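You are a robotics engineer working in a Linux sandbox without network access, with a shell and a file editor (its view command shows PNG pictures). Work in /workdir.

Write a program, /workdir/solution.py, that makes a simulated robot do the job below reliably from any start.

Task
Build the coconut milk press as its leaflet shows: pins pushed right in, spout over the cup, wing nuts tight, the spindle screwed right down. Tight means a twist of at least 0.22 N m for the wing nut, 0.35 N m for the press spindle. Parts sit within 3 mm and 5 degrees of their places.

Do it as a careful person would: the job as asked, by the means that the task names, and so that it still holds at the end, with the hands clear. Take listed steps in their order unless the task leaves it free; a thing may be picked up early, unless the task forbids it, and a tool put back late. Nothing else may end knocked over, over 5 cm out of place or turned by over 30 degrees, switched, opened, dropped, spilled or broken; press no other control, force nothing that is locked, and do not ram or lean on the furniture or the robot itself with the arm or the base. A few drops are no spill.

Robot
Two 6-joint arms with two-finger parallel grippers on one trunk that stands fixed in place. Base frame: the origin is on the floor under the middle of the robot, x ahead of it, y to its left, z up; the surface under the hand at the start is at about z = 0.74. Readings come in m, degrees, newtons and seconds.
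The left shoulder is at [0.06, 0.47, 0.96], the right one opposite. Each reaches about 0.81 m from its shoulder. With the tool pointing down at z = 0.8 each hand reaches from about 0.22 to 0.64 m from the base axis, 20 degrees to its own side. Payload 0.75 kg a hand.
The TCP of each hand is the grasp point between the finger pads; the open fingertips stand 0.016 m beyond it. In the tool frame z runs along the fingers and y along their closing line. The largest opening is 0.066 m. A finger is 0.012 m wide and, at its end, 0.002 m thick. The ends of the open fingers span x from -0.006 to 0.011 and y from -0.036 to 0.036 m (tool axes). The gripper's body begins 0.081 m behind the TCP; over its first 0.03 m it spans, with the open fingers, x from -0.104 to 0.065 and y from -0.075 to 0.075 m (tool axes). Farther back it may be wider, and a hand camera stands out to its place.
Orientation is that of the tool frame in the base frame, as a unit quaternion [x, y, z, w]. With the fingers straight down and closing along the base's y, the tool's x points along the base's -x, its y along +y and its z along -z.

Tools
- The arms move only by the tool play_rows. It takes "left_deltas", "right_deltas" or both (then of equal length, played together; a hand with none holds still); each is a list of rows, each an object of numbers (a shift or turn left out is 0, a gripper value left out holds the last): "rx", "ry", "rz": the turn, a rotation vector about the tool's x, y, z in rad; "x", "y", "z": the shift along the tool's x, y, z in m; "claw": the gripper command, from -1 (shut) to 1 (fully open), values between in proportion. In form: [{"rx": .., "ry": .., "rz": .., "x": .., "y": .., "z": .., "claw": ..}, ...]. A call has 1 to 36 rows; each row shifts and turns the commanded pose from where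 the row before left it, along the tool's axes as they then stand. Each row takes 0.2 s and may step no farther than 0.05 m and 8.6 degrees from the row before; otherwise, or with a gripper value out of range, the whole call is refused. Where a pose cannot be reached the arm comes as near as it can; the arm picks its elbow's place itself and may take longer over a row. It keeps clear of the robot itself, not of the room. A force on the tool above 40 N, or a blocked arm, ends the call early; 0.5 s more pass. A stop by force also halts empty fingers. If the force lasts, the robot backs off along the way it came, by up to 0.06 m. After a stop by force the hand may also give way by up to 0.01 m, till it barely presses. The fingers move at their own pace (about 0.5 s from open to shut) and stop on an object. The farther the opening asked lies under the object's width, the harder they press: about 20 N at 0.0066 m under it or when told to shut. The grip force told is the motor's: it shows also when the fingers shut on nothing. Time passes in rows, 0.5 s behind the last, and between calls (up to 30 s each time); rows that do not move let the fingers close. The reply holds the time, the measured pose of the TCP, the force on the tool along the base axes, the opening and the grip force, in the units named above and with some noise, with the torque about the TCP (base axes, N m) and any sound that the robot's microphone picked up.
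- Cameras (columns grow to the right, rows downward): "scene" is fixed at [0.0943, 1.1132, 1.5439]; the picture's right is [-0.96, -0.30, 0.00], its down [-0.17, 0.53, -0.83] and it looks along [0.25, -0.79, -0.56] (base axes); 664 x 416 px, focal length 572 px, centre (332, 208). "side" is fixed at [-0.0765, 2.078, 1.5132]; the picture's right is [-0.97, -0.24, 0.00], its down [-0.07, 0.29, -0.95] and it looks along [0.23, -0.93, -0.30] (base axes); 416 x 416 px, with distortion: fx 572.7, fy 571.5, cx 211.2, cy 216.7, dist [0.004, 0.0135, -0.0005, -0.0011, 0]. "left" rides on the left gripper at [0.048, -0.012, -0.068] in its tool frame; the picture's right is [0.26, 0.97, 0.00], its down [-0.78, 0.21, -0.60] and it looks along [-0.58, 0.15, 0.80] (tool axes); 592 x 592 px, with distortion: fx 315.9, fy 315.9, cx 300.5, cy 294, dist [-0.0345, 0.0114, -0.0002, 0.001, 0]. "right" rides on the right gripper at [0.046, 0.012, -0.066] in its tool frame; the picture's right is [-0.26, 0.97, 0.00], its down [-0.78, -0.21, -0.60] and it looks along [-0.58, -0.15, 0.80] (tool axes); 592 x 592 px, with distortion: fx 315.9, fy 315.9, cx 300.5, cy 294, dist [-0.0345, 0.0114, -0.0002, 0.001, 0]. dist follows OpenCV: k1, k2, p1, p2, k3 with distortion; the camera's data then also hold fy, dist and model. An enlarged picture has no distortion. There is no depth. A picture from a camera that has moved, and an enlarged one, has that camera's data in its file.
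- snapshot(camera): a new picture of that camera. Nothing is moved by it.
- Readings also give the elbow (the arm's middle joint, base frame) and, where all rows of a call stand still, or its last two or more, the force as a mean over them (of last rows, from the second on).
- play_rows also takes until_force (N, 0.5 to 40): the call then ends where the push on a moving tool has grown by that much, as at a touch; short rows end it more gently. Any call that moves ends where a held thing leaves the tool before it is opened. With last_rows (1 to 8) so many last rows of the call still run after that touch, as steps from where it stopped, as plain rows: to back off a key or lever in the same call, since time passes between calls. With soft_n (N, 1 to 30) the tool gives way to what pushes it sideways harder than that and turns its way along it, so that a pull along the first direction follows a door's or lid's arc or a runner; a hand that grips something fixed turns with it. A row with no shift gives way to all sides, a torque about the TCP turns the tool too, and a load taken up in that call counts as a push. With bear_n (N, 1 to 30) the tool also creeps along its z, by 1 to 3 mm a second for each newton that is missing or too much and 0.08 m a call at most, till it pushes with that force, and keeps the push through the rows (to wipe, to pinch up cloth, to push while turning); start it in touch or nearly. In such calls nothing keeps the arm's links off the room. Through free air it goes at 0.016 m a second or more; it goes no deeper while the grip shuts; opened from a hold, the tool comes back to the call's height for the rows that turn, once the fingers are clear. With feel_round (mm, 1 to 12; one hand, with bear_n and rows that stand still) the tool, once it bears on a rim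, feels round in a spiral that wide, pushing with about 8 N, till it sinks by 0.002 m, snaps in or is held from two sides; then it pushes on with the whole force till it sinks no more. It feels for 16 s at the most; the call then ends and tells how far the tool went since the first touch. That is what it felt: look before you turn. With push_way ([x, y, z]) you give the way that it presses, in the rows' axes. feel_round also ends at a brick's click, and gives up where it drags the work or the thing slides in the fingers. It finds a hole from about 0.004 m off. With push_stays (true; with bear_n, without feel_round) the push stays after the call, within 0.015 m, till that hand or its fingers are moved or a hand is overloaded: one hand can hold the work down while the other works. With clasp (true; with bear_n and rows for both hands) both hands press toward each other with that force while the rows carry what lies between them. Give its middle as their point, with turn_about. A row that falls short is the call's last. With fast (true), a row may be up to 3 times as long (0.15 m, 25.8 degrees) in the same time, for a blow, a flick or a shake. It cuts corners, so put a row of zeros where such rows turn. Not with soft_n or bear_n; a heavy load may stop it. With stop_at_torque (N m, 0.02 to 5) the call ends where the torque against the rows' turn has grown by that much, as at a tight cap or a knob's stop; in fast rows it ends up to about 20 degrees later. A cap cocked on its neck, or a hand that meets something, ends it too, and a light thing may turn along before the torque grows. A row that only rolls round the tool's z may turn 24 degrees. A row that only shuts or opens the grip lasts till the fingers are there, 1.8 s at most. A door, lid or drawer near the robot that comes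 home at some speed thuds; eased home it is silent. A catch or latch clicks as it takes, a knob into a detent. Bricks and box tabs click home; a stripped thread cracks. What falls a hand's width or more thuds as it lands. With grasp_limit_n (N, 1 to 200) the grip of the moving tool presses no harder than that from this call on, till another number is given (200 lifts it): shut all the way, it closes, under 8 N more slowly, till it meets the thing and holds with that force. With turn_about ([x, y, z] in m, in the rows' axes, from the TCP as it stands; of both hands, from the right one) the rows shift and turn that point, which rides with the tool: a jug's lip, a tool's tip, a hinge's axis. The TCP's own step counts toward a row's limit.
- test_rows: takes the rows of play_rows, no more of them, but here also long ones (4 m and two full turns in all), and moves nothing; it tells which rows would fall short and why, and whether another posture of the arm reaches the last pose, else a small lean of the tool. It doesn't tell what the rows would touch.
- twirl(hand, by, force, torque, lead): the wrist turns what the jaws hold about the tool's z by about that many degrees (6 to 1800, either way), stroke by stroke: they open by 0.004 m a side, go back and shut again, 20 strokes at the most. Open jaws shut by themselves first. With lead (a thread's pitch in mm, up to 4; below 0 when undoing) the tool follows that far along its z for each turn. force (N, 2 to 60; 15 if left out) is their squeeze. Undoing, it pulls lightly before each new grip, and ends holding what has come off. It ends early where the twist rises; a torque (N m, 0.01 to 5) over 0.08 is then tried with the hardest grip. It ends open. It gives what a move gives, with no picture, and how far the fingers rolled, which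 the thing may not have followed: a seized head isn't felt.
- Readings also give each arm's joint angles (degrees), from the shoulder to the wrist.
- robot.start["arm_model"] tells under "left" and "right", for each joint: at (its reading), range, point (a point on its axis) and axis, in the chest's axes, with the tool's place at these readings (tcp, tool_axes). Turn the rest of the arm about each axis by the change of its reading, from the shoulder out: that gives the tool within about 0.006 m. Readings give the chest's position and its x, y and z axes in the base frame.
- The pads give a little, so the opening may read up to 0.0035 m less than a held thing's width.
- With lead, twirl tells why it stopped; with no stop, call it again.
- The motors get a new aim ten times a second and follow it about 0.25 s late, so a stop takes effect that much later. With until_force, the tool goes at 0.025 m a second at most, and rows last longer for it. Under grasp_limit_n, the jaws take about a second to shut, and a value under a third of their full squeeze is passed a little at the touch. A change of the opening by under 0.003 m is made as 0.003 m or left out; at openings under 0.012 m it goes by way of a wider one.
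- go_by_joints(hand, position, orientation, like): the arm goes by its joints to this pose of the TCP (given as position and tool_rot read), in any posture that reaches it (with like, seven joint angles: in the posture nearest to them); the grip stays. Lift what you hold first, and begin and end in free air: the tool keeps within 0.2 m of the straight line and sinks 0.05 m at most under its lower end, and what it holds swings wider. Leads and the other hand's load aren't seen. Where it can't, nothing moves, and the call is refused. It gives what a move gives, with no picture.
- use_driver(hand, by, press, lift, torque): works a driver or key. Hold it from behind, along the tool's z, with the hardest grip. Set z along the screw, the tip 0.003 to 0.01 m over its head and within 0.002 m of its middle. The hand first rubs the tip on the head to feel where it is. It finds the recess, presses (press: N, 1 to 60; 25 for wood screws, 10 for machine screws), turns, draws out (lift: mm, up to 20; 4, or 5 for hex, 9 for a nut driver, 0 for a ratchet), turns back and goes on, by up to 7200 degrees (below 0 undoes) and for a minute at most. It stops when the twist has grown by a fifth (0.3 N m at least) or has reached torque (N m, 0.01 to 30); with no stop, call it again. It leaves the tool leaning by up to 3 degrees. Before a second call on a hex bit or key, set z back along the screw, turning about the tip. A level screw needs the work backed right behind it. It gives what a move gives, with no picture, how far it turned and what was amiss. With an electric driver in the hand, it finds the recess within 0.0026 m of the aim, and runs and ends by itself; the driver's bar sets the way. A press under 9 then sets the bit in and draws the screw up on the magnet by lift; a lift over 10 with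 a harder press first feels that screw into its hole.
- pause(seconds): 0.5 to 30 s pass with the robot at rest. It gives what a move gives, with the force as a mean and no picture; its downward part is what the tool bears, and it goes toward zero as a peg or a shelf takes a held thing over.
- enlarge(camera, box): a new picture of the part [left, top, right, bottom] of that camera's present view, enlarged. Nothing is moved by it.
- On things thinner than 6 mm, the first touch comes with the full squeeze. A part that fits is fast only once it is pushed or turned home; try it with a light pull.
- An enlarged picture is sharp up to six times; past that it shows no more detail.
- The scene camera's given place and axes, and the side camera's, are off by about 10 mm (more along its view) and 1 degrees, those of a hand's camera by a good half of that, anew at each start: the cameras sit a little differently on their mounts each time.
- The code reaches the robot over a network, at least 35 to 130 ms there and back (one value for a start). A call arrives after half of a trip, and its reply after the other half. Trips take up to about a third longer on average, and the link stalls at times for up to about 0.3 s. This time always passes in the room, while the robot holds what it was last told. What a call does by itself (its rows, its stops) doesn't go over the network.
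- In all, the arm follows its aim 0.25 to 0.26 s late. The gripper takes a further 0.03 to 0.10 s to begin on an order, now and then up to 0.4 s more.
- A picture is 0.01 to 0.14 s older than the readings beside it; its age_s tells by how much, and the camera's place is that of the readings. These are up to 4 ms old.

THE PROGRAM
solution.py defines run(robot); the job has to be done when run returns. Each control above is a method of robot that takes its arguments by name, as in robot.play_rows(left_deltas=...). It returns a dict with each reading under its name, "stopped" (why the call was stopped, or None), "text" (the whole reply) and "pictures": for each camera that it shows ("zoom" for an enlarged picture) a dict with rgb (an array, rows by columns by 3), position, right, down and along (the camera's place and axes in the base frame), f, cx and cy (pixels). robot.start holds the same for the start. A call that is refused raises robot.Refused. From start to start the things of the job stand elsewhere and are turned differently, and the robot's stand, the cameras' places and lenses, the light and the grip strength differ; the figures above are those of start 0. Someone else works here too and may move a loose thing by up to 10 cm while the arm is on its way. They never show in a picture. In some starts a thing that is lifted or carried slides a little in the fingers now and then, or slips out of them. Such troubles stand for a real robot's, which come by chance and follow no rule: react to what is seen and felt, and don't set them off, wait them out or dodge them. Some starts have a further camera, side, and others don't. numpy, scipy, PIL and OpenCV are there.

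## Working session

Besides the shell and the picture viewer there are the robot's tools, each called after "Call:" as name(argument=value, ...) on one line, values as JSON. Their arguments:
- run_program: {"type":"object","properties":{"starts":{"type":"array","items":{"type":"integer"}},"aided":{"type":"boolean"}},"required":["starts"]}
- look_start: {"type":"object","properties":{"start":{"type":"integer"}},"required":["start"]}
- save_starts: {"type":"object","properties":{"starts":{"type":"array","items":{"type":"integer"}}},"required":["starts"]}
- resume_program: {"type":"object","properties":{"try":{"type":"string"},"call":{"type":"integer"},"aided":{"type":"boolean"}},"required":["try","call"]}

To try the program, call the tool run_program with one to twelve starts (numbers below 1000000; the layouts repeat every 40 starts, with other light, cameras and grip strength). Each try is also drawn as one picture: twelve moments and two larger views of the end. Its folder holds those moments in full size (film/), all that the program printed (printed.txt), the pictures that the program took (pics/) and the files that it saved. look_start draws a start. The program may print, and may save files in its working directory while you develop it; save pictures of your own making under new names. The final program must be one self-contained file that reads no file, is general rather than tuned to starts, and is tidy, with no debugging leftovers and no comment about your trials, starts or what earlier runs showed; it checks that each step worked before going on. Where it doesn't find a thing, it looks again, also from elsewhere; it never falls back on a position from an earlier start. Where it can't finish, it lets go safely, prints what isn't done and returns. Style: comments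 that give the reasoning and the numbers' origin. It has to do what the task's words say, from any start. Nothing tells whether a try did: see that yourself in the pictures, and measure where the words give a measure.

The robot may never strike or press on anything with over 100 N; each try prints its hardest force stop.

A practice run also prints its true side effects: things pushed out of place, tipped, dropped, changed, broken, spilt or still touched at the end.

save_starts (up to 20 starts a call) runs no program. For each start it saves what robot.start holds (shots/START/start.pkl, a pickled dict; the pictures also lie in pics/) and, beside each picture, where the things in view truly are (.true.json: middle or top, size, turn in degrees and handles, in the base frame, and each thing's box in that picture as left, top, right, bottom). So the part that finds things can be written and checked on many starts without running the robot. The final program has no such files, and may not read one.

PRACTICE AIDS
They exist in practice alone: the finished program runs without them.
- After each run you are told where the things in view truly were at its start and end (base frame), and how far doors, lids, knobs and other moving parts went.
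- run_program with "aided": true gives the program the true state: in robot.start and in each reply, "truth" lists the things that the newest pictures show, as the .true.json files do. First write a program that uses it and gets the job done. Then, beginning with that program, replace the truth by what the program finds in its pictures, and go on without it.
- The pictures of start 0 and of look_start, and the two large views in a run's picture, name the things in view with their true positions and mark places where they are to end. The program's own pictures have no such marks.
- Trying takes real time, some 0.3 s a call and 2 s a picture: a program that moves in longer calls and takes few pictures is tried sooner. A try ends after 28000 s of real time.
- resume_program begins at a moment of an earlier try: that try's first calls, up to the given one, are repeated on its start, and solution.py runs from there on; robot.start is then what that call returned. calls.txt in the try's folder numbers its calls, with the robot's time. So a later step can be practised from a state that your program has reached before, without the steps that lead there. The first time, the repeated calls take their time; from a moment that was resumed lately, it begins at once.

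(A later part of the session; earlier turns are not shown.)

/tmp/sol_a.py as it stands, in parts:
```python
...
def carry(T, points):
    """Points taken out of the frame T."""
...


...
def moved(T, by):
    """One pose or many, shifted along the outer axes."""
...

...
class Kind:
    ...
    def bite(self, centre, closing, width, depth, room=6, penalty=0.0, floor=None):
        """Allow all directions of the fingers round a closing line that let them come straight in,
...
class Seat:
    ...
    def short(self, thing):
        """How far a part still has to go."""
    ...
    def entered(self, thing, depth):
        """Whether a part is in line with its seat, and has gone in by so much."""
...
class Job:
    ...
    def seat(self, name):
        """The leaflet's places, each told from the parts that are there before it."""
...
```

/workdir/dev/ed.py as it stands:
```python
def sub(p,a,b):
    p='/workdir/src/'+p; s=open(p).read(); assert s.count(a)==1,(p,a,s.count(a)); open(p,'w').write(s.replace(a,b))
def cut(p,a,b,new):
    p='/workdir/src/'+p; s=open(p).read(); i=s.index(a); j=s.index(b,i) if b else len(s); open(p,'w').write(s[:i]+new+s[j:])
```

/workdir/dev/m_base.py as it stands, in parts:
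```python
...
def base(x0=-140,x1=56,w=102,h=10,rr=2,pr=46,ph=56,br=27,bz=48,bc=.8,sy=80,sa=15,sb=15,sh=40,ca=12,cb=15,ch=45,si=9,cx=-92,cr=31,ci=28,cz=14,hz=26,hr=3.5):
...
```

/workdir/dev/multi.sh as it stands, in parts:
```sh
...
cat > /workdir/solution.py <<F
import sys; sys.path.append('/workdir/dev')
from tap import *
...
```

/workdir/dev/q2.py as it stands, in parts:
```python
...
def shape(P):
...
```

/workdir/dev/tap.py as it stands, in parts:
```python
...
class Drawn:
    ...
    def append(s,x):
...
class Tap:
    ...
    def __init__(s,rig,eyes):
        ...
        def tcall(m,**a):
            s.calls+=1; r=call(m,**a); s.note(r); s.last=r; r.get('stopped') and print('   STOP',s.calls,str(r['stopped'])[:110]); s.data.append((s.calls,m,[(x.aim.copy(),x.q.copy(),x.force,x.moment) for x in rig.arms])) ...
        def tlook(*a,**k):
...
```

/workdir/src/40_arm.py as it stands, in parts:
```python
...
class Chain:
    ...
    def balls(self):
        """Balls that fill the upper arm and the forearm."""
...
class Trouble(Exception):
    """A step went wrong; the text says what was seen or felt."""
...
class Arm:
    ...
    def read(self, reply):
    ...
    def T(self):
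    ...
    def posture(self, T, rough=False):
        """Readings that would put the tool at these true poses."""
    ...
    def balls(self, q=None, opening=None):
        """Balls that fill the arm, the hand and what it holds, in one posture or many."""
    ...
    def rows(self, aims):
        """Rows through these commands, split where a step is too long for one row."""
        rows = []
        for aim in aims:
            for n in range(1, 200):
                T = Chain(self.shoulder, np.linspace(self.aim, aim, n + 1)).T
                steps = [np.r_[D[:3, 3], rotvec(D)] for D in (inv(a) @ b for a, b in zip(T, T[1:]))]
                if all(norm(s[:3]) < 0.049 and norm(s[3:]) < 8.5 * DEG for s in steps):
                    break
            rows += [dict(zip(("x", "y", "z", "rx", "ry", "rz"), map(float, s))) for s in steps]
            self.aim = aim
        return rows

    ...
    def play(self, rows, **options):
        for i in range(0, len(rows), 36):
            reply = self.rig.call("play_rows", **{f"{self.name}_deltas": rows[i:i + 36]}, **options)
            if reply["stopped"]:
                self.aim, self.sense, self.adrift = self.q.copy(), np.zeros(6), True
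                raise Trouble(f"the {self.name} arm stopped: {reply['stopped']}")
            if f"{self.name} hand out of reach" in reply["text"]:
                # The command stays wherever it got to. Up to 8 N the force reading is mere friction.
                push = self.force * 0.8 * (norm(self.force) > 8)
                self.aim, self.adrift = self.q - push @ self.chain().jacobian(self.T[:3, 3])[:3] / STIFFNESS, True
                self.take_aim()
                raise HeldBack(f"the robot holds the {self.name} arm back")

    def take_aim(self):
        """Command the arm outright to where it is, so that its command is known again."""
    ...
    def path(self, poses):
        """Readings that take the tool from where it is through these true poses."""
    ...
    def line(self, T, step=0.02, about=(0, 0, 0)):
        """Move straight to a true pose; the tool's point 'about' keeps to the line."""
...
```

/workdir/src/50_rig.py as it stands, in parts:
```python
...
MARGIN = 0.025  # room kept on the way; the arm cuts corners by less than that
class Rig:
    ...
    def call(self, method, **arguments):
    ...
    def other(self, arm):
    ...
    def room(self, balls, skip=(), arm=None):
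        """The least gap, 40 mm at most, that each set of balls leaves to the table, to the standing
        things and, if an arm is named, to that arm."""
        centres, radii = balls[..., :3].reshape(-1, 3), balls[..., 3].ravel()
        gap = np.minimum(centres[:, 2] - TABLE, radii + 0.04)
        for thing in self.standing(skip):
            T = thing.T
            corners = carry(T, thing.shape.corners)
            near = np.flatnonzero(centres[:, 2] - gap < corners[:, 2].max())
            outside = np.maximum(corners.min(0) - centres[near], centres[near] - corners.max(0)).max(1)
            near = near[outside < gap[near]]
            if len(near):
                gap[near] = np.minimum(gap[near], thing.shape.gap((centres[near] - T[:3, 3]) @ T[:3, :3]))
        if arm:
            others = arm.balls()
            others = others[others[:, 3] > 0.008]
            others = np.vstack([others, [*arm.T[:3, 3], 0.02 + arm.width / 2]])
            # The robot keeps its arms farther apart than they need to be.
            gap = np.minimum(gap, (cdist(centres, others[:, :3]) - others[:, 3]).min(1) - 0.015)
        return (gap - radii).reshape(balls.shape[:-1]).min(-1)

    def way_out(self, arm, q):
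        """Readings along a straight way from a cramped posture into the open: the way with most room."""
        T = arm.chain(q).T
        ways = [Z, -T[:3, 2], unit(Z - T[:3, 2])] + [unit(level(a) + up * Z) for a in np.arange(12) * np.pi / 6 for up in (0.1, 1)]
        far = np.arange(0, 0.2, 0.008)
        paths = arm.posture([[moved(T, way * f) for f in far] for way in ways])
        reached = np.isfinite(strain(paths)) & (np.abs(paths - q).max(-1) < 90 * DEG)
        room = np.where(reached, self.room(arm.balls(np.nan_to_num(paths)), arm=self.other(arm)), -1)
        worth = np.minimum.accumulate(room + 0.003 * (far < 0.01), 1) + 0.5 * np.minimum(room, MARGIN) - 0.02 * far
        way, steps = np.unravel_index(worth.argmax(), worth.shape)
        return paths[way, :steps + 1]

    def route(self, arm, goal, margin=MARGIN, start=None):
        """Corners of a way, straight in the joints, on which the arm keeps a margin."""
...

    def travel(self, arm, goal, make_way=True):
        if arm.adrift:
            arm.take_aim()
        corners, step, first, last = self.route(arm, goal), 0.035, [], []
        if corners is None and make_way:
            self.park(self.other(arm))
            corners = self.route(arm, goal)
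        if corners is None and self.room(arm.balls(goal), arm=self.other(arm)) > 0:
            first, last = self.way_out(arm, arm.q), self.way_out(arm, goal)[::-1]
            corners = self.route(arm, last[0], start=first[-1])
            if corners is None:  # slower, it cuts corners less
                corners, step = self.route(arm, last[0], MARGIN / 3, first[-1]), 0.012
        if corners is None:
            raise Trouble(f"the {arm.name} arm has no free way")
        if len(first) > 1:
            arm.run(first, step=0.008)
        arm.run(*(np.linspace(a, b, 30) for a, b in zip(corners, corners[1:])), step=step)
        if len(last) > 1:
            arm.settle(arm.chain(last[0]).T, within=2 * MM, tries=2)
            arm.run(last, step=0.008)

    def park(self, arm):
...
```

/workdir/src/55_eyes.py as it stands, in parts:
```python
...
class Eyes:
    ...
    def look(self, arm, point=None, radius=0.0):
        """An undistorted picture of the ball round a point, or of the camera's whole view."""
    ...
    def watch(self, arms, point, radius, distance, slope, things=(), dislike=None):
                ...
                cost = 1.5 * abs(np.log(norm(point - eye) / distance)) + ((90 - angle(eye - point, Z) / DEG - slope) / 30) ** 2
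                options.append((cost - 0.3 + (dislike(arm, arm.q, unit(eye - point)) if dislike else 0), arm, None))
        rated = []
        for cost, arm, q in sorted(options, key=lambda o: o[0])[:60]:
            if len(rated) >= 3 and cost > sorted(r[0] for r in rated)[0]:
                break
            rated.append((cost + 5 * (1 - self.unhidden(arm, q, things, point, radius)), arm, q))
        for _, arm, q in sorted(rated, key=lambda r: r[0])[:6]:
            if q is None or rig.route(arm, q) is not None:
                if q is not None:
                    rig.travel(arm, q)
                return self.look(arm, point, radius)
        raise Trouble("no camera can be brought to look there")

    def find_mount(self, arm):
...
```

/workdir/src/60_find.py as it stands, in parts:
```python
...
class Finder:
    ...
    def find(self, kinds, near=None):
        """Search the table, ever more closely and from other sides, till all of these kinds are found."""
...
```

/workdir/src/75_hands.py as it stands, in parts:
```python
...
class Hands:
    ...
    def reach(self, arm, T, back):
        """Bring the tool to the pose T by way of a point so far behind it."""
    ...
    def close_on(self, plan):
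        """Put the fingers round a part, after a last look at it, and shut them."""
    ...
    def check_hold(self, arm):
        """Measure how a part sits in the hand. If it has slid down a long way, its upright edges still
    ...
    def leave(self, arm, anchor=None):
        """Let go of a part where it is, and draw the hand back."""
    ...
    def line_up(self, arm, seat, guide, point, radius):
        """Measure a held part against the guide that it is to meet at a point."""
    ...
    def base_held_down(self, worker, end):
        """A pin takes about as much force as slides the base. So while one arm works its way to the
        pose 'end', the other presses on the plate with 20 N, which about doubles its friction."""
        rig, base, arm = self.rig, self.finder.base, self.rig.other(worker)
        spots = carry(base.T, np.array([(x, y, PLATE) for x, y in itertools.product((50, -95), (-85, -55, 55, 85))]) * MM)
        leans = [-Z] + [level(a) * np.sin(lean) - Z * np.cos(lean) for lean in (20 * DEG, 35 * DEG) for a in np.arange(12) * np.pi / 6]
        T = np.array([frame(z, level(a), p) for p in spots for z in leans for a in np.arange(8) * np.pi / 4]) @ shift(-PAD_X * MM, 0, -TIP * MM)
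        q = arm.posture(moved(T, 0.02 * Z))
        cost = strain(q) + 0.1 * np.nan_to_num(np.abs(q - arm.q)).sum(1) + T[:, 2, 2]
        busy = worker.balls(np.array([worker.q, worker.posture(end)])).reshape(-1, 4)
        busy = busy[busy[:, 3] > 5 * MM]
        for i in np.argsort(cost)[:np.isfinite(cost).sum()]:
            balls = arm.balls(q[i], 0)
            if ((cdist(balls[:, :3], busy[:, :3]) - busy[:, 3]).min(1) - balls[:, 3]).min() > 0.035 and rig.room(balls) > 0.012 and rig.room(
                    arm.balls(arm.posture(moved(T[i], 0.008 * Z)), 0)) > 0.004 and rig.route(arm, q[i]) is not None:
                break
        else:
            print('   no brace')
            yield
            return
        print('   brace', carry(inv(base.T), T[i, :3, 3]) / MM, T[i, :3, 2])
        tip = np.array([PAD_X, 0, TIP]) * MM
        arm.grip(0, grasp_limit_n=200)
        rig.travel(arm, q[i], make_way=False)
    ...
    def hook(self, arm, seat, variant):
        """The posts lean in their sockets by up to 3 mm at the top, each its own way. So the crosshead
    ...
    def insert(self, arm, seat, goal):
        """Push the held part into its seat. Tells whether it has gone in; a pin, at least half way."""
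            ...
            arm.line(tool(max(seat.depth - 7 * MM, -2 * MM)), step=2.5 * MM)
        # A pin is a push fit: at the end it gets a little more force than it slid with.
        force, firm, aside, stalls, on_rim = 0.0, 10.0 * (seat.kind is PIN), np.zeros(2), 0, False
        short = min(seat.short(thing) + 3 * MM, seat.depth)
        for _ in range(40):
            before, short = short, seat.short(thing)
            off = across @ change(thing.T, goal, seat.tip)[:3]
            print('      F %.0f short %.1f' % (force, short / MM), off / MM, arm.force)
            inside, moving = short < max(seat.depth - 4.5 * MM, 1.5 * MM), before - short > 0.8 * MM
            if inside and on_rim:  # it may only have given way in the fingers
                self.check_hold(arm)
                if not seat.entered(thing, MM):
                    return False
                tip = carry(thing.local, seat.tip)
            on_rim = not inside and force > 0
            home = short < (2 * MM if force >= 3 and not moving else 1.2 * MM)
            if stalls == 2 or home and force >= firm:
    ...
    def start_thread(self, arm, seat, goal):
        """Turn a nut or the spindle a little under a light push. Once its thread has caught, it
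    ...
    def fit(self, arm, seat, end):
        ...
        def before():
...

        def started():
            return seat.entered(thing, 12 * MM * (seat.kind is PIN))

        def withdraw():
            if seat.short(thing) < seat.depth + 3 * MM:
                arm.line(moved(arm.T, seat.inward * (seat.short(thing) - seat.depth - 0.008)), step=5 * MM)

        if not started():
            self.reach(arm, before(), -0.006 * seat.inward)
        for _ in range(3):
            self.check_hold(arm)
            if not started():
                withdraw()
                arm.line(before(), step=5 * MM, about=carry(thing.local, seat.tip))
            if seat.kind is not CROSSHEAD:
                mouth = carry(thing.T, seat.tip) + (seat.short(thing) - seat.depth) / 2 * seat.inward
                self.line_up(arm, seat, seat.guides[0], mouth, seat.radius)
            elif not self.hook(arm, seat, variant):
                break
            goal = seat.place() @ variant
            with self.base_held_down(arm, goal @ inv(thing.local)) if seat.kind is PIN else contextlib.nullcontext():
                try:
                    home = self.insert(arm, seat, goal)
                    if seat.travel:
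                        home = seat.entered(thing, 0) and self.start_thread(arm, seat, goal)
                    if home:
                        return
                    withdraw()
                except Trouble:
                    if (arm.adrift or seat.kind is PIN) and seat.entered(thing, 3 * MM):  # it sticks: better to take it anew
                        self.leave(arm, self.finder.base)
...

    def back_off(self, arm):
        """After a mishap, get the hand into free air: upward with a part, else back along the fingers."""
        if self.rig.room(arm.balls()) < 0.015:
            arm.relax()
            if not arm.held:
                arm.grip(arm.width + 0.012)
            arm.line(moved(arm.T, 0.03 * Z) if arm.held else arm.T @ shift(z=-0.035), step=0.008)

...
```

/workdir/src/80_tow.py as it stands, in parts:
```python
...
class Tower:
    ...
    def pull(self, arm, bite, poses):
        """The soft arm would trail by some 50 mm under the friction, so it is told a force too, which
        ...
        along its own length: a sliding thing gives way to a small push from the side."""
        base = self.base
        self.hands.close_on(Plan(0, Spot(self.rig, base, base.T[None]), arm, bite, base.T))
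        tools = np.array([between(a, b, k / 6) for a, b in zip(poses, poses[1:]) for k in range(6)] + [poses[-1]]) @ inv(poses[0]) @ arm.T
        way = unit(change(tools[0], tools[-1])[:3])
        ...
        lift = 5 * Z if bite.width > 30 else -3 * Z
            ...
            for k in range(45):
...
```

```bash
cd /workdir/dev; export OMP_NUM_THREADS=1; cat > /tmp/e2.py <<'E'
import sys; sys.path.insert(0,'/workdir/dev')
from ed import *
sub('40_arm.py','''        rows = []
        for aim in aims:
''','''        if not np.isfinite(aims).all():
            raise Trouble(f"a move is out of the {self.name} arm's reach")
        rows = []
        for aim in aims:
''')
sub('40_arm.py','''            reply = self.rig.call("play_rows", **{f"{self.name}_deltas": rows[i:i + 36]}, **options)
            if reply["stopped"]:
                self.aim, self.sense, self.adrift = self.q.copy(), np.zeros(6), True
                raise Trouble(f"the {self.name} arm stopped: {reply['stopped']}")
''','''            try:
                reply = self.rig.call("play_rows", **{f"{self.name}_deltas": rows[i:i + 36]}, **options)
                if reply["stopped"]:
                    raise Trouble(f"the {self.name} arm stopped: {reply['stopped']}")
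            except Trouble:
                self.aim, self.sense, self.adrift = self.q.copy(), np.zeros(6), True
                raise
''')
cut('50_rig.py','''        if arm:
            others = arm.balls()''','    def way_out','''        least = (gap - radii).reshape(balls.shape[:-1]).min(-1)
        # The robot keeps its arms farther apart than they need to be.
        return np.minimum(least, self.apart(balls, arm.balls()) - 0.015) if arm else least

    def apart(self, balls, others):
        """The least gap between each set of balls and some others; small ones count as 8 mm in radius."""
        others = others.reshape(-1, 4)
        others = others[(others[:, 3] > 0.008) | (np.arange(len(others)) % 6 == 0)]
        gap = (cdist(balls[..., :3].reshape(-1, 3), others[:, :3]) - np.maximum(others[:, 3], 0.008)).min(1)
        return (gap.reshape(balls.shape[:-1]) - balls[..., 3]).min(-1)

    def make_room(self, arm, q):
        """Park the other arm if this one is to work near it, in any of these postures. The robot keeps
        the arms' commands apart, and those lead a pushing arm by up to 70 mm."""
        if np.min(self.apart(arm.balls(q), self.other(arm).balls())) < 0.07:
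            self.park(self.other(arm))

''')
cut('50_rig.py','    def travel(self','        if corners is None and self.room','''    def travel(self, arm, goal, make_way=True):
        if make_way:
            self.make_room(arm, goal)
        try:
            self.cross_over(arm, goal, make_way)
        except HeldBack:
            if make_way:
                self.park(self.other(arm))
            self.cross_over(arm, goal, False, 2 * MARGIN)

    def cross_over(self, arm, goal, make_way, margin=MARGIN):
        if arm.adrift:
            arm.take_aim()
        corners, step, first, last = self.route(arm, goal, margin), 0.035, [], []
        if corners is None and make_way:
            self.park(self.other(arm))
            corners = self.route(arm, goal)
''')
sub('55_eyes.py','''            if q is None or rig.route(arm, q) is not None:
                if q is not None:
                    rig.travel(arm, q)
                return self.look(arm, point, radius)
''','''            if q is None or rig.route(arm, q) is not None:
                with contextlib.suppress(HeldBack):
                    if q is not None:
                        rig.travel(arm, q, make_way=False)
                    return self.look(arm, point, radius)
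''')
sub('80_tow.py','''        base = self.base
        self.hands.close_on(''','''        base = self.base
        self.rig.make_room(arm, arm.posture(poses @ bite.G))
        self.hands.close_on(''')
sub('75_hands.py','''        busy = worker.balls(np.array([worker.q, worker.posture(end)])).reshape(-1, 4)
        busy = busy[busy[:, 3] > 5 * MM]
''','''        # The worker's command leads it by some 40 mm, and the robot keeps that clear of the other arm.
        busy = worker.balls(np.array([worker.q, *worker.path([end, moved(end, 0.04 * base.T[:3, 0])])]))
''')
sub('75_hands.py','''            if ((cdist(balls[:, :3], busy[:, :3]) - busy[:, 3]).min(1) - balls[:, 3]).min() > 0.035 and rig.room(balls) > 0.012 and rig.room(
                    arm.balls(arm.posture(moved(T[i], 0.008 * Z)), 0)) > 0.004 and rig.route(arm, q[i]) is not None:
''','''            if (rig.apart(balls, busy) > 0.03 and rig.room(balls) > 0.012
                    and rig.room(arm.balls(arm.posture(moved(T[i], 0.008 * Z)), 0)) > 0.004 and rig.route(arm, q[i]) is not None):
''')
sub('75_hands.py','''            inside, moving = short''','''            if norm(off) > 0.012:
                raise Trouble(f"the {thing.name} is far off its place")
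            inside, moving = short''')
sub('75_hands.py','''            goal = seat.place() @ variant
            with self.base_held_down''','''            goal = seat.place() @ variant
            if seat.kind is not PIN:
                self.rig.make_room(arm, arm.path([goal @ inv(thing.local)]))
            with self.base_held_down''')
E
python /tmp/e2.py; python - <<'E'
p='/workdir/dev/tap.py'; s=open(p).read()
s=s.replace("s.data.append((s.calls","[print('   SHORT',s.calls,l[:6],l[l.find('('):][:120]) for l in r.get('text','').splitlines() if 'out of reach' in l]; s.data.append((s.calls")
open(p,'w').write(s)
E
grep -n "ALONG_X =" ../src/*.py; cat mock.py | head -60; cat ../src/60_find.py
```

```text
../src/10_shape.py:137:ALONG_X = turn(Y, np.pi / 2)     # frames whose z runs along the part's x or y
# minimal stand-in robot: ideal arms, checks row limits
import load; load.sources(globals(),'40')
import sys; sys.path.append('/workdir'); from tr import start
class Mock:
    class Refused(Exception): pass
    def __init__(s,n):
        s.start=start(n); s.sh={h:np.array([.06,.47*(1 if h=='left' else -1),.96]) for h in HANDS}; s.sg={h:np.array([k,1,1,k,1,k]) for h,k in zip(HANDS,(-1,1))}
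        s.q={h:np.array(s.start[h+'_joint angles'])[[0,1,3,4,5,6]]*DEG*s.sg[h] for h in HANDS}; s.w={h:.066 for h in HANDS}; s.t=0; s.calls=0
    def reply(s):
        r=dict(stopped=None,text='',time_s=s.t); s.calls+=1
        for h in HANDS:
            r[h+'_joint angles']=np.insert(s.q[h]*s.sg[h]/DEG,2,0); r[h+'_position']=Chain(s.sh[h],s.q[h]).T[:3,3]; r[h+'_contact_force']=r[h+'_moment']=np.zeros(3); r[h+'_grip_width']=s.w[h]
        return r
    def goto(s,h,T):
        o=joints_for(s.sh[h],T); q=o; assert np.isfinite(q).all(); s.q[h]=q
    def play_rows(s,**k):
        for h in HANDS:
            rows=k.get(h+'_deltas',[]); assert len(rows)<=36
            for r in rows:
                v=np.array([r.get(x,0) for x in('x','y','z','rx','ry','rz')]); assert norm(v[:3])<=.05 and norm(v[3:])<=(8.6 if v[:5].any() else 24)*DEG
                s.goto(h,Chain(s.sh[h],s.q[h]).T@pose(rot(v[3:]),v[:3])); s.t+=.2
                if 'claw' in r: s.w[h]=.033*(r['claw']+1)
        s.t+=.6; return s.reply()
    def go_by_joints(s,hand,position,orientation,like=None):
        o=np.array(orientation); s.goto(hand,pose(rot(unit(o[:3])*2*np.arctan2(norm(o[:3]),o[3])),position)); return s.reply()
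    def enlarge(s,camera,box):
        assert 0<=box[0]<box[2]<=592 and 0<=box[1]<box[3]<=592,box
        r=s.reply(); r['pictures']={'zoom':s.start['pictures'][camera]}; return r
    def pause(s,seconds): s.t+=seconds; return s.reply()
if __name__=='__main__':
    import runpy, os; os.chdir('/tmp'); m=Mock(0); runpy.run_path('/workdir/solution.py')['run'](m); print(m.t,m.calls)


# ---------------------------------------------------------------- finding things

# Merits of a fit: beyond doubt even from afar, and good enough in a close-up.
SURE, LIKELY = 0.72, 0.55


def patches(view, colour, height):
    """Patches of a colour, largest first, as (area in square metres, place if it lies at this height)."""
    mask = cv2.morphologyEx(view.colours()[colour].astype(np.uint8), cv2.MORPH_CLOSE, np.ones((5, 5), np.uint8))
    _, _, stats, centres = cv2.connectedComponentsWithStats(mask)
    places = view.on_level(centres[1:], height)
    areas = stats[1:, cv2.CC_STAT_AREA] * (view.project(places)[1] / view.f) ** 2
    return sorted(zip(areas, places), key=lambda p: -p[0])


def lying(kind, rest, yaw, place):
    """The pose of a part in one of its rests, with its middle over a place on a level top."""
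    T = turn(Z, yaw) @ rest
    return moved(T, place - carry(T, kind.shape.middle) * [1, 1, 0])


class Finder:
    """Finds the base, the boards and the loose parts, wherever they are."""

    def __init__(self, rig, eyes):
        self.rig, self.eyes = rig, eyes
        self.base = None

    def first_sight(self):
        """The base is the largest red thing on the table. The arms aren't calibrated yet."""
        left, right = self.rig.arms
        for arm, y in ((left, 0.05), (right, -0.05), (left, 0.25), (right, -0.25)):
            place = np.array([0.48, y, TABLE])
            for radius in (0.5, 0.18):
                view = self.eyes.watch([arm], place, radius, 0.42, 60)
                found = [p for area, p in patches(view, "red", TABLE + 0.02) if area > 0.01 and 0.2 < p[0] < 0.8]
                if not found:
                    break
                place = found[0] - 0.02 * Z
            else:
                priors = [Fit(lying(BASE, np.eye(4), yaw, place), spread((10, 10, 15), (3, 3, 7)))
                          for yaw in np.arange(0, 360, 20) * DEG]
                fit = locate(view, BASE.shape, priors, tries=60)
                fit = refine(view, BASE.shape, fit.T, Fit(fit.T, spread(20, 5)))
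                print('first', fit.score)
                if fit.score > 0.55:
                    if not self.base:
                        self.base = Thing(BASE, fit.T)
                        self.rig.things.append(self.base)
                    self.base.T = self.eyes.sighted(view, fit)[0]
                    return
        raise Trouble("the base is nowhere to be seen")

    def calibrate(self, arm, off=3.0):
        """Look at the base, which may be so many mm off, from one more posture unlike those before."""
        eyes, base = self.eyes, self.base
        before = np.array([s[1] for s in eyes.sightings if s[0] is arm]).reshape(-1, 6)

        def dislike(_, q, toward):
            novelty = norm((q[..., None, :] - before) * [1, 1, 1, 1, 1, 0.5], axis=-1).min(-1, initial=1.4)
            return -1.5 * novelty + np.maximum(np.abs(q[..., 3]) - 1.5, 0)

        view = eyes.watch([arm], base.middle, 0.15, 0.33, 55, [base], dislike)
        across = lever(base.middle - view.eye)
        prior = Fit(base.T, across @ eyes.camera_doubt(view) @ across.T + spread((off, off, 1), (0.3, 0.3, off / 2)))
        fit = locate(view, BASE.shape, [prior], eyes.blinds(base), tries=100, keep=4)
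        fit = refine(view, BASE.shape, fit.T, Fit(fit.T, spread(20, 5)), eyes.blinds(base))
        print(arm.name, 'score %.2f' % fit.score, change(prior.T, fit.T, BASE.shape.middle) / np.repeat([MM, DEG], 3))
        if fit.score > LIKELY:
            base.T, misfit = eyes.sighted(view, fit)
        return fit.score > LIKELY

    def relocate(self, arm):
        """Find the base where it has been moved to."""
        self.eyes.spell += 1
        if not (self.calibrate(arm, 10) or self.calibrate(self.rig.other(arm), 35)):
            self.first_sight()
        for arm in self.rig.other(arm), arm:
            self.calibrate(arm)

    def grounded(self, kind, T, eye):
        """The pose T slid along the line of sight till the part lies on what is under it."""
        corners = carry(T, kind.shape.corners)
        gap = (corners[:, 2] - self.rig.top(corners, 3 * MM)).min()
        sight = carry(T, kind.shape.middle) - eye
        return moved(T, sight * gap / -min(sight[2], -0.3 * norm(sight)))

    def pin_down(self, view, kind, T, blinds, off=3.0, lean=6.0, tries=30):
        """Fit a loose thing near the pose T, which is so many mm and degrees in doubt; parts may lean
        on the edge of a board. What the picture leaves open is settled by the top that it lies on."""
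        shape = kind.shape
        doubt = spread((off, off, max(off, 4)), lean) if kind in PARTS else spread((off, off, 4), (0.4, 0.4, 6))
        fit = locate(view, shape, [Fit(T, doubt)], blinds, tries)
        if kind in PARTS:
            fit = refine(view, shape, fit.T, Fit(self.grounded(kind, fit.T, view.eye), doubt), blinds, 4)
        else:
            fit.T = pose(rot(heading(fit.T[:3, 0]) * Z), (*fit.T[:2, 3], TABLE))
        if kind.colour:  # edges alone are too little to go by
            inside = carry(fit.T, kind.paint)
            u, v = np.round(view.project(inside[view.sees(inside, blinds=blinds)])[0]).astype(int).T
            fit.score *= min(1, 0.5 + (view.colours()[kind.colour][v, u].sum() + 0.25) / (len(u) + 0.5))
        # A round part that is upside down or on its side looks much like one that stands.
        fallen = kind.stands and kind is not POST and fit.T[2, 2] < 0.8
        fit.eye, fit.score = view.eye, fit.score / kind.clarity - 0.1 * fallen
        return fit

    def hits(self, view, kind, rests, places, reach):
        """Coarse search: each rest at each yaw is slid over the picture round each place.
        Gives the best response and pose for each place and rest."""
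        shape, hits = kind.shape, []
        for place in places:
            zoom = view.f / view.project(place)[1]
            level = int(np.clip(np.log2(shape.size * zoom / 14), 0, 3))
            half = np.full(2, min(int(reach * zoom / 2 ** level) + 1, view.SLIDE))
            for rest in rests:
                period = 360 // len(kind.symmetries) if abs(rest[2, 2]) > 0.99 else 360
                best = (0, None)
                yaws = np.arange(0, period, 15 if shape.size < 0.05 or period < 20 else 7.5)
                for yaw in (np.arange(-30, 31, 5) if kind is LEAFLET else yaws) * DEG:  # that faces the robot
                    T = lying(kind, rest, yaw, place)
                    trace = Trace(view, shape, T, None, 80)
                    if trace.share > 0.3 and len(trace) > 12:
                        response = view.slide(trace.uv, trace.bins, trace.weights, level, half)
                        if kind.colour:
                            paint = view.project(carry(T, kind.paint))[0]
                            response += 0.25 * view.slide(paint, view.BINS + COLOURS.index(kind.colour), np.ones(len(paint)), level, half)
                        if response.max() > best[0]:
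                            middle = carry(T, shape.middle)
                            step = (np.array(np.unravel_index(response.argmax(), response.shape))[::-1] - half) * 2 ** level
                            best = response.max(), moved(T, view.on_level(view.project(middle)[0] + step, middle[2]) - middle)
                if best[0]:
                    hits.append(best)
        return sorted(hits, key=lambda hit: -hit[0])

    def guesses(self, view, kind, thorough, near=None):
        """Likely poses of a kind in a view, or only near a place. Unless the search is thorough,
        only the usual rests are tried, and only where the kind's colour shows."""
        size = kind.shape.size
        reach = float(np.clip(0.9 * size, 0.03, 0.06))
        if near is not None:
            places, reach = np.array([near]), max(0.015, 0.35 * size)
        elif kind.colour in ("red", "brass") and not thorough:
            places = [p for area, p in patches(view, kind.colour, TABLE + 0.012) if 0.06 < area / size ** 2 < 4]
            places, reach = np.reshape(places, (-1, 3)), min(0.5 * size, 0.04)
        else:
            places = np.array([(x, y, TABLE) for x in np.arange(0.26, 0.92, 1.4 * reach) for y in np.arange(-0.7, 0.7, 1.4 * reach)])
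        leaflet = [(t.shape, t.T, -5 * MM) for t in self.found(LEAFLET)]
        places = places[view.sees(places + 0.01 * Z, blinds=leaflet) & (places[:, 0] > 0.6 if kind is LEAFLET else self.in_reach(places))]
        rests = [np.eye(4)]
        if kind in PARTS:
            places[:, 2] = self.rig.top(places)
            heights = np.array([carry(rest, kind.weight)[2] for rest in kind.rests])
            if thorough or not kind.stands:
                rests = [r for r, height in zip(kind.rests, heights) if thorough or height < 1.6 * heights.min()]
        if kind is POST:  # it stands only in a holder
            rests = [rest for rest in rests if abs(rest[2, 2]) < 0.5]
        poses = [T for _, T in self.hits(view, kind, rests, places, reach) if not self.ruled_out(kind, T, view.eye)]
        poses = poses[:4 * kind.count + 2 * len(rests)]
        for board in self.found(FRAME_BOARD):
            for holder in HOLDERS.get(kind, []):
                fits = [refine(view, kind.shape, board.T @ T, Fit(board.T @ T, spread(3, (1, 1, 4))), reach=10) for T in holder]
                poses += [fit.T for fit in sorted(fits, key=lambda fit: -fit.score)[:2] if fit.score > 0.3]
        return poses

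    def in_reach(self, places):
        """Whether places lie beyond the table's near edge and where a hand can get to."""
        far = np.min([norm((places - arm.shoulder)[..., :2], axis=-1) for arm in self.rig.arms], 0)
        return (places[..., 0] > 0.23) & (far < 0.8)

    def found(self, kind):
        return [t for t in self.rig.things if t.kind is kind]

    def ruled_out(self, kind, T, eye):
        """Whether a thing so placed would be off the table or in a known one, or is just that one seen amiss."""
        if kind is not LEAFLET and not self.in_reach(carry(T, kind.shape.middle)):
            return True
        if kind not in PARTS:
            return any(norm(t.middle - carry(T, kind.shape.middle)) < 0.18 for t in self.rig.things if t.kind in TOPS)
        points = carry(T, 0.8 * kind.balls[:, :3] + 0.2 * kind.shape.middle)
        covered = np.zeros(len(points), bool)
        for thing in self.rig.things:
            if thing.kind in (*PARTS, LEAFLET) and norm(thing.middle - points[0]) < 2 * kind.shape.size + thing.shape.size + 0.1:
                back = inv(thing.T)
                if (thing.shape.gap(carry(back, points)) < -1.5 * MM).mean() > 0.15:
                    return True
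                covered |= thing.shape.hides(carry(back, eye), carry(back, points + 0.03 * unit(points - eye)), 1.5 * MM)
        return covered.mean() > 0.6

    def leads(self, view, kind, thorough, near=None):
        """Fits of a kind in a view, the best first."""
        blinds = self.eyes.blinds(None)
        fits = [self.pin_down(view, kind, T, blinds, 3 + 20 * kind.shape.size) for T in self.guesses(view, kind, thorough, near)]
        return sorted((fit for fit in fits if fit.share > 0.5), key=lambda fit: -fit.merit)

    def close_fit(self, view, kind, T, blinds):
        """The best fit in a close view of a thing that should be at the pose T."""
        fit = self.pin_down(view, kind, T, blinds, 4, tries=80)
        if fit.merit < SURE:
            fit = max(fit, self.pin_down(view, kind, T, blinds, 8, 10, 200), key=lambda fit: fit.merit)
        return fit

    def close_up(self, kind, T):
        """Look closely at where a thing is thought to be; gives the best fit there."""
        guess = Thing(kind, T)
        view = self.eyes.watch(self.rig.arms, guess.middle, guess.shape.size + 0.02, 0.17 + guess.shape.size, 60, [guess])
        fits = [self.close_fit(view, kind, T, self.eyes.blinds(None))]
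        if kind is PAN:  # but for its spout, it looks the same after each quarter turn
            fits += [self.pin_down(view, kind, fits[0].T @ turn(Z, a * DEG), self.eyes.blinds(None)) for a in (90, 180, 270)]
        if fits[0].merit < SURE or kind is NUT:  # a nut's rests look alike from afar
            fits += self.leads(view, kind, not kind.stands, guess.middle)[:1]
        fit = max(fits, key=lambda fit: fit.merit)
        self.eyes.drawn.append((view, kind.shape, inv(view.C) @ fit.T))
        print('  v%d close %s %.2f' % (view.n, kind.name, fit.merit), carry(fit.T, kind.shape.middle) / MM, 'tilt %.0f' % (angle(fit.T[:3, 2], Z) / DEG))
        return fit

    def search(self, views, kind, thorough=False):
        """Add what is missing of a kind to the known things. Nothing counts as found till a second,
        closer look from elsewhere has borne it out."""
        def adopt(fit):
            if self.missing([kind]) and not self.ruled_out(kind, fit.T, fit.eye):
                self.rig.things.append(Thing(kind, fit.T))

        if not self.missing([kind]):
            return
        t0 = time.time()
        leads = sorted((fit for view in views for fit in self.leads(view, kind, thorough)), key=lambda fit: -fit.merit)
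        print(kind.name, '%.1fs' % (time.time() - t0), [(round(float(f.merit), 2), (carry(f.T, kind.shape.middle) * 1e3).astype(int).tolist()) for f in leads[:5]])
        tried, likely = [], []
        for fit in leads:
            middle = carry(fit.T, kind.shape.middle)
            if (self.missing([kind]) and fit.merit > max([0.45] + [f.merit - 0.15 for f in likely][kind.count - 1:]) and len(tried) < kind.count + 2
                    and all(norm(middle - p) > 0.02 for p in tried) and not self.ruled_out(kind, fit.T, fit.eye)):
                tried.append(middle)
                with contextlib.suppress(Trouble):  # where no camera gets, no hand would
                    fit = fit if kind is LEAFLET else self.close_up(kind, fit.T)
                    if fit.merit > SURE:
                        adopt(fit)
                    elif fit.merit > LIKELY:
                        likely.append(fit)
        for fit in sorted(likely, key=lambda fit: -fit.merit):
            adopt(fit)

    def missing(self, kinds):
        return [kind for kind in kinds if len(self.found(kind)) < kind.count]

    def tour(self, places, radius, slope):
        views = []
        for x, y in places:
            with contextlib.suppress(Trouble):  # the other places' pictures overlap this one's
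                views.append(self.eyes.watch([self.rig.arms[int(y < 0)]], np.array([x, y, TABLE]), radius, 0.5, slope))
        return views

    def find(self, kinds, near=None):
        """Search the table, ever more closely and from other sides, till all of these kinds are found."""
        fine = [(0.36, 0.42), (0.62, 0.42), (0.6, 0.18), (0.36, 0.16), (0.36, -0.12), (0.6, -0.14), (0.6, -0.4), (0.36, -0.4)]
        rounds = [([(0.47, 0.32), (0.47, -0.27)], 0.26, 65, False), (fine, 0.18, 75, False), ([], 0, 0, True), (fine, 0.18, 50, True)]
        if near is not None:
            rounds = [([near[:2]], 0.16, 70, False), ([near[:2]], 0.18, 50, False), ([], 0, 0, True), *rounds]
        views = []
        for places, radius, slope, thorough in rounds:
            if self.missing(kinds):
                views = self.tour(places, radius, slope) or views
                for kind in kinds:
                    self.search(views, kind, thorough)
        return not self.missing(kinds)

    def in_press(self, thing):
        """Look for a part where it last was in the press, or hanging in it. Tells whether it is there."""
        turns = np.arange(0, 180, 30 if thing.kind in (NUT, SPINDLE) else 180) * DEG
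        for slope in (50, 25):
            with contextlib.suppress(Trouble):
                view = self.eyes.watch(self.rig.arms, thing.middle, thing.shape.size + 0.03, 0.2 + thing.shape.size, slope, [thing])
                priors = [Fit(thing.T @ turn(Z, a), spread(off, (off, off, 12))) for a in turns for off in (3, 9)]
                fit = locate(view, thing.shape, priors, self.eyes.blinds(thing), tries=100)
                self.eyes.drawn.append((view, thing.shape, inv(view.C) @ fit.T))
                print('  v%d in press %s %.2f share %.2f' % (view.n, thing.name, fit.merit / thing.kind.clarity, fit.share), change(thing.T, fit.T) / np.repeat([MM, DEG], 3))
                if fit.merit > (LIKELY + 0.1) * thing.kind.clarity and fit.share > 0.3:
                    thing.attach(self.base)
                    thing.T = fit.T
                    return True
        return False

    def find_again(self, thing):
        """Look for a thing that has been moved or dropped, first round where it was."""
        if thing is self.base:
            return self.relocate(next(arm for arm in self.rig.arms if not arm.held))
        if np.abs(carry(inv(self.base.T), thing.middle)[:2]).max() < 0.1 and self.in_press(thing):
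            return
        self.rig.things.remove(thing)
        self.find([thing.kind], thing.middle)

    def survey(self):
        """Calibrate the arms and find everything. Till then the arms keep above the tallest part
        (a post on its board) and above the leaflet, which stands at the back."""
        rig = self.rig
        unknown = [obstacle("table's load", 180, 1000, -900, 900, 0, 920), obstacle("table's back", 620, 1000, -900, 900, 0, 1010)]
        rig.things += unknown
        try:
            self.look_round()
        finally:
            rig.things.remove(unknown[0])
            if self.found(LEAFLET):
                rig.things.remove(unknown[1])

    def look_round(self):
        rig = self.rig
        for arm in rig.arms:
            self.eyes.find_mount(arm)
        self.first_sight()
        for arm in rig.arms * 4:
            self.calibrate(arm)
        for arm in rig.arms:
            if self.missing([LEAFLET]):
                self.search([self.eyes.watch([arm], np.array([0.78, self.base.middle[1], 0.87]), 0.3, 0.6, 45)], LEAFLET)
        self.find((FRAME_BOARD, BASKET_BOARD, *PARTS))
```

```bash
cd /workdir/dev; export OMP_NUM_THREADS=1; cat > /tmp/e3.py <<'E'
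import sys; sys.path.insert(0,'/workdir/dev')
from ed import *
sub('75_hands.py','''        busy = worker.balls(np.array([worker.q, *worker.path([end, moved(end, 0.04 * base.T[:3, 0])])]))
''','''        ahead = worker.posture([worker.T, end, moved(end, 0.04 * base.T[:3, 0])])
        busy = worker.balls(ahead[np.isfinite(ahead).all(1)])
''')
cut('75_hands.py','''        if not started():
            self.reach(arm, before()''','    def back_off','''        def attempt():
            self.check_hold(arm)
            if not started():
                withdraw()
                arm.line(before(), step=5 * MM, about=carry(thing.local, seat.tip))
            if seat.kind is not CROSSHEAD:
                mouth = carry(thing.T, seat.tip) + (seat.short(thing) - seat.depth) / 2 * seat.inward
                self.line_up(arm, seat, seat.guides[0], mouth, seat.radius)
            elif not self.hook(arm, seat, variant):
                raise Trouble("the crosshead doesn't go over the studs")
            goal = seat.place() @ variant
            end = goal @ inv(thing.local)
            with self.base_held_down(arm, end) if seat.kind is PIN else contextlib.nullcontext():
                if seat.kind is not PIN:
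                    self.rig.make_room(arm, arm.path([end]))
                home = self.insert(arm, seat, goal)
                if seat.travel:
                    home = seat.entered(thing, 0) and self.start_thread(arm, seat, goal)
                if not home:
                    withdraw()
                return home

        if not started():
            self.reach(arm, before(), -0.006 * seat.inward)
        try:
            if not any(attempt() for _ in range(3)):
                raise Trouble(f"the {thing.name} doesn't go into its place")
        except Trouble:
            if (arm.adrift or seat.kind is PIN) and seat.entered(thing, 3 * MM):  # it sticks: better to take it anew
                self.leave(arm, self.finder.base)
            elif seat.entered(thing, -3 * MM):
                with contextlib.suppress(Trouble):
                    withdraw()
            raise

''')
E
python /tmp/e3.py; sed -n 455,530p ../runs/037_start29/log.txt | grep -v "share 0.00\|  doubt" | cut -c1-140
```

```text
      v130 left crosshead 0.85 share 0.28 [-0.52 -1.98 -1.01  0.29  0.11  0.23]
      v131 left post 0.90 share 0.36 [ 3.38 -1.64 -1.29  0.19 -0.34 -0.01]
      v131 left crosshead 0.89 share 0.29 [ 1.03 -0.82 -0.72  0.06 -0.17 -0.  ]
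   lined up, doubt 0.32 [  1.49   4.83 -37.19  -4.49  -0.86   0.26]
   v132 hold 0.84 share 0.82 [ 0.1   0.32  0.39 -0.67 -0.65 -0.23]
   hook [-4.32 11.45] studs apart 159.1
      v133 right crosshead 0.81 share 0.82 [-0.03 -0.02 -0.11 -0.06  0.01  0.02]
      v134 left post 0.81 share 0.08 [-2.54  0.36  0.01  0.02  0.1  -0.19]
      v134 left post 0.90 share 0.59 [-0.24 -3.97 -1.86 -0.38  0.    0.43]
      v134 left crosshead 0.80 share 0.66 [-0.32 -0.68 -0.35  0.02  0.38  0.27]
      v135 left post 0.92 share 0.39 [ 5.08  1.52 -0.38  0.12 -0.43  0.37]
      v135 left crosshead 0.91 share 0.32 [ 0.65 -1.06 -1.81  0.2   0.11 -0.16]
   lined up, doubt 0.31 [ -0.26   0.08 -26.84  -4.17  -0.43  -0.15]
   v136 hold 0.81 share 0.82 [-0.02  0.12  0.42  0.14 -0.15 -0.04]
   hook [-8.54 -6.96] studs apart 159.4
      F 0 short 20.2 [-0.89  1.98] [-6.3 -7.9 -4.3]
      F 0 short 2.0 [ 1.69 -0.96] [1.6 0.7 1.2]
      F 0 short 1.4 [ 0.62 -0.34] [-2.5 -4.   1.4]
      F 1 short 1.3 [ 0.71 -0.33] [-6.3 -7.6 -1.2]
      F 3 short 1.5 [0.79 0.76] [-6.3 -6.6  1.6]
      F 4 short 1.5 [0.44 0.99] [-4.2 -4.7  1.9]
      v137 right post 0.74 share 0.32 [-0.8   0.05 -0.1   0.14  0.51  0.81]
      v137 right post 0.74 share 0.07 [ 9.73 -1.47 -6.79 -1.56  0.81 -0.14]
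      v137 right crosshead 0.80 share 0.99 [-1.31  1.24  0.83  0.88  0.05  0.69]
      v138 left post 0.82 share 0.51 [ 4.53 -1.71 -0.43  0.53 -0.31 -0.55]
      v138 left post 0.87 share 0.48 [-5.49  4.08  2.19  1.4   1.03  0.51]
      v138 left crosshead 0.79 share 0.97 [-0.46 -0.1  -1.75 -0.42 -1.51  0.12]
   inspect crosshead score 0.80 [-5.55 -0.47  4.29  0.42 -1.09  3.71]
      v139 right post 0.76 share 0.33 [-0.78  0.24  0.35  0.24  0.63  0.33]
      v139 right post 0.77 share 0.12 [ 3.84 -0.6  -0.57 -0.62 -2.79 -0.16]
      v139 right crosshead 0.78 share 0.99 [-0.16  0.85  0.76  0.36  1.54  0.52]
      v140 left post 0.81 share 0.50 [ 5.73 -0.96 -0.18  0.25 -0.37 -0.6 ]
      v140 left post 0.83 share 0.48 [-4.46  1.07  1.63  0.38  0.13 -0.15]
      v140 left crosshead 0.81 share 0.97 [ 0.18 -1.1  -1.67 -0.23  0.19 -0.1 ]
   inspect crosshead score 0.81 [-5.2  -0.43  4.51  0.68  0.33  3.33]
!! 
Trouble: the crosshead doesn't sit right.
crosshead plan 0.08 True ('left', array([0., 0., 9.]), 34, 19, 20, array([0.39, 0.02, 0.89])) 0.0s
   v141 hover 0.82 [-0.94  1.25 -1.37 -0.65 -0.07 -0.17]
   width 33.8 of 34.0 [-0.58  0.45 -0.67  0.08  0.05  0.03]
   v142 hold 0.86 share 0.82 [ 0.47 -0.42  0.21 -0.22  0.09 -0.04]
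   v143 hold 0.85 share 0.81 [ 0.04 -0.05 -0.05 -0.01 -0.12  0.04]
   hook [4.48 2.84] studs apart 160.0
      v144 left crosshead 0.87 share 0.81 [-0.   -0.01  0.03  0.54  0.04 -0.03]
      v145 right post 0.90 share 0.38 [-1.74  3.66 -1.68  0.5  -0.25 -0.46]
      v145 right crosshead 0.74 share 0.42 [ 1.37 -0.78 -0.54  0.16 -0.42  0.11]
      v146 right post 0.91 share 0.45 [ 3.79 -0.83 -2.91 -0.58 -0.24  1.3 ]
      v146 right crosshead 0.86 share 0.35 [ 0.92  1.8  -1.74  0.68 -0.44 -0.23]
      v147 right post 0.92 share 0.38 [-1.55  4.6  -1.7   0.14  0.11  0.11]
      v147 right crosshead 0.75 share 0.44 [ 0.26 -0.74  0.32 -0.    0.34  0.07]
   lined up, doubt 0.29 [ -2.82  -2.12 -37.62   4.04  -0.19   0.49]
   v148 hold 0.87 share 0.82 [-0.14 -0.16  0.31  2.06  0.64 -0.09]
   hook [ 0.74 12.61] studs apart 160.2
   v149 hold 0.85 share 0.82 [-0.   -0.24  0.05  2.88  0.11  0.17]
```

```bash
cd /workdir/dev; export OMP_NUM_THREADS=1; S=480 ./mo q2 037_start29 132 134 135 136 137 138; sed -n 440,455p ../runs/037_start29/log.txt | grep -v "share 0.00\|  doubt" | cut -c1-140;  sed -n 530,560p ../runs/037_start29/log.txt | grep  "hook\|inspect\|F [0-9]" | cut -c1-140; grep -h "inspect crosshead\|hook" ../runs/037_start2[4568]/log.txt ../runs/037_start31/log.txt | cut -c1-100
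```

```text
   v125 hover 0.90 [-0.01  0.04  1.05 -0.55  0.27 -0.12]
   width 33.8 of 34.0 [ 0.82  1.16  1.14  0.35 -0.19  0.11]
   v126 hold 0.88 share 0.81 [-0.65 -1.43 -0.43 -0.03 -0.1  -0.2 ]
   v127 hold 0.81 share 0.82 [-0.07 -0.16 -0.44 -0.22 -0.21  0.02]
   hook [4.57 1.96] studs apart 160.0
      v128 right crosshead 0.82 share 0.82 [-0.07 -0.05 -0.26  0.    0.06  0.03]
      v129 left post 0.88 share 0.36 [ 4.5  -2.4  -1.29 -0.79 -0.77  0.67]
      v129 left crosshead 0.88 share 0.30 [ 0.18 -2.    0.36  0.35  0.45 -0.21]
      v130 left post 0.93 share 0.37 [-5.79 -1.8   0.01  0.58  1.06 -0.64]
      v130 left crosshead 0.85 share 0.28 [-0.52 -1.98 -1.01  0.29  0.11  0.23]
   hook [-7.02  1.17] studs apart 160.2
   hook [-7.92 -6.25] studs apart 161.6
      F 0 short 20.9 [-1.09  0.41] [-6.5  7.7 -4.1]
      F 0 short 1.0 [-0.25  0.55] [-1.2  2.1  1.1]
   hook [ 0.36 -0.26] studs apart 160.0
   hook [1.2  5.63] studs apart 159.6
   hook [-4.61  9.51] studs apart 159.6
   hook [-7.32 -5.81] studs apart 159.9
   inspect crosshead score 0.85 [ 0.46  0.26 -0.35  0.18 -0.47  0.12]
   hook [2.03 0.72] studs apart 160.0
   hook [-7.5   7.11] studs apart 160.1
   hook [-8.24 -6.86] studs apart 160.2
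   inspect crosshead score 0.85 [ 0.41  0.59 -0.21  0.18 -0.15 -0.48]
   hook [3.91 2.93] studs apart 160.0
   hook [-6.42 10.96] studs apart 160.1
   hook [-7.19 -6.2 ] studs apart 158.9
   inspect crosshead score 0.90 [ 0.15  0.69  1.31  0.38 -0.07 -0.2 ]
   hook [3.17 2.98] studs apart 160.0
   hook [-3.94 14.03] studs apart 159.5
   hook [-7.56 -5.18] studs apart 160.0
   inspect crosshead score 0.85 [-0.46 -0.58 -0.35  0.08 -0.24 -0.09]
   hook [6.3  5.63] studs apart 160.0
   hook [-10.46   6.04] studs apart 159.8
   hook [-12.79 -12.1 ] studs apart 160.8
   inspect crosshead score 0.86 [ 0.01  0.7  -0.29  0.19 -0.74 -0.43]
```

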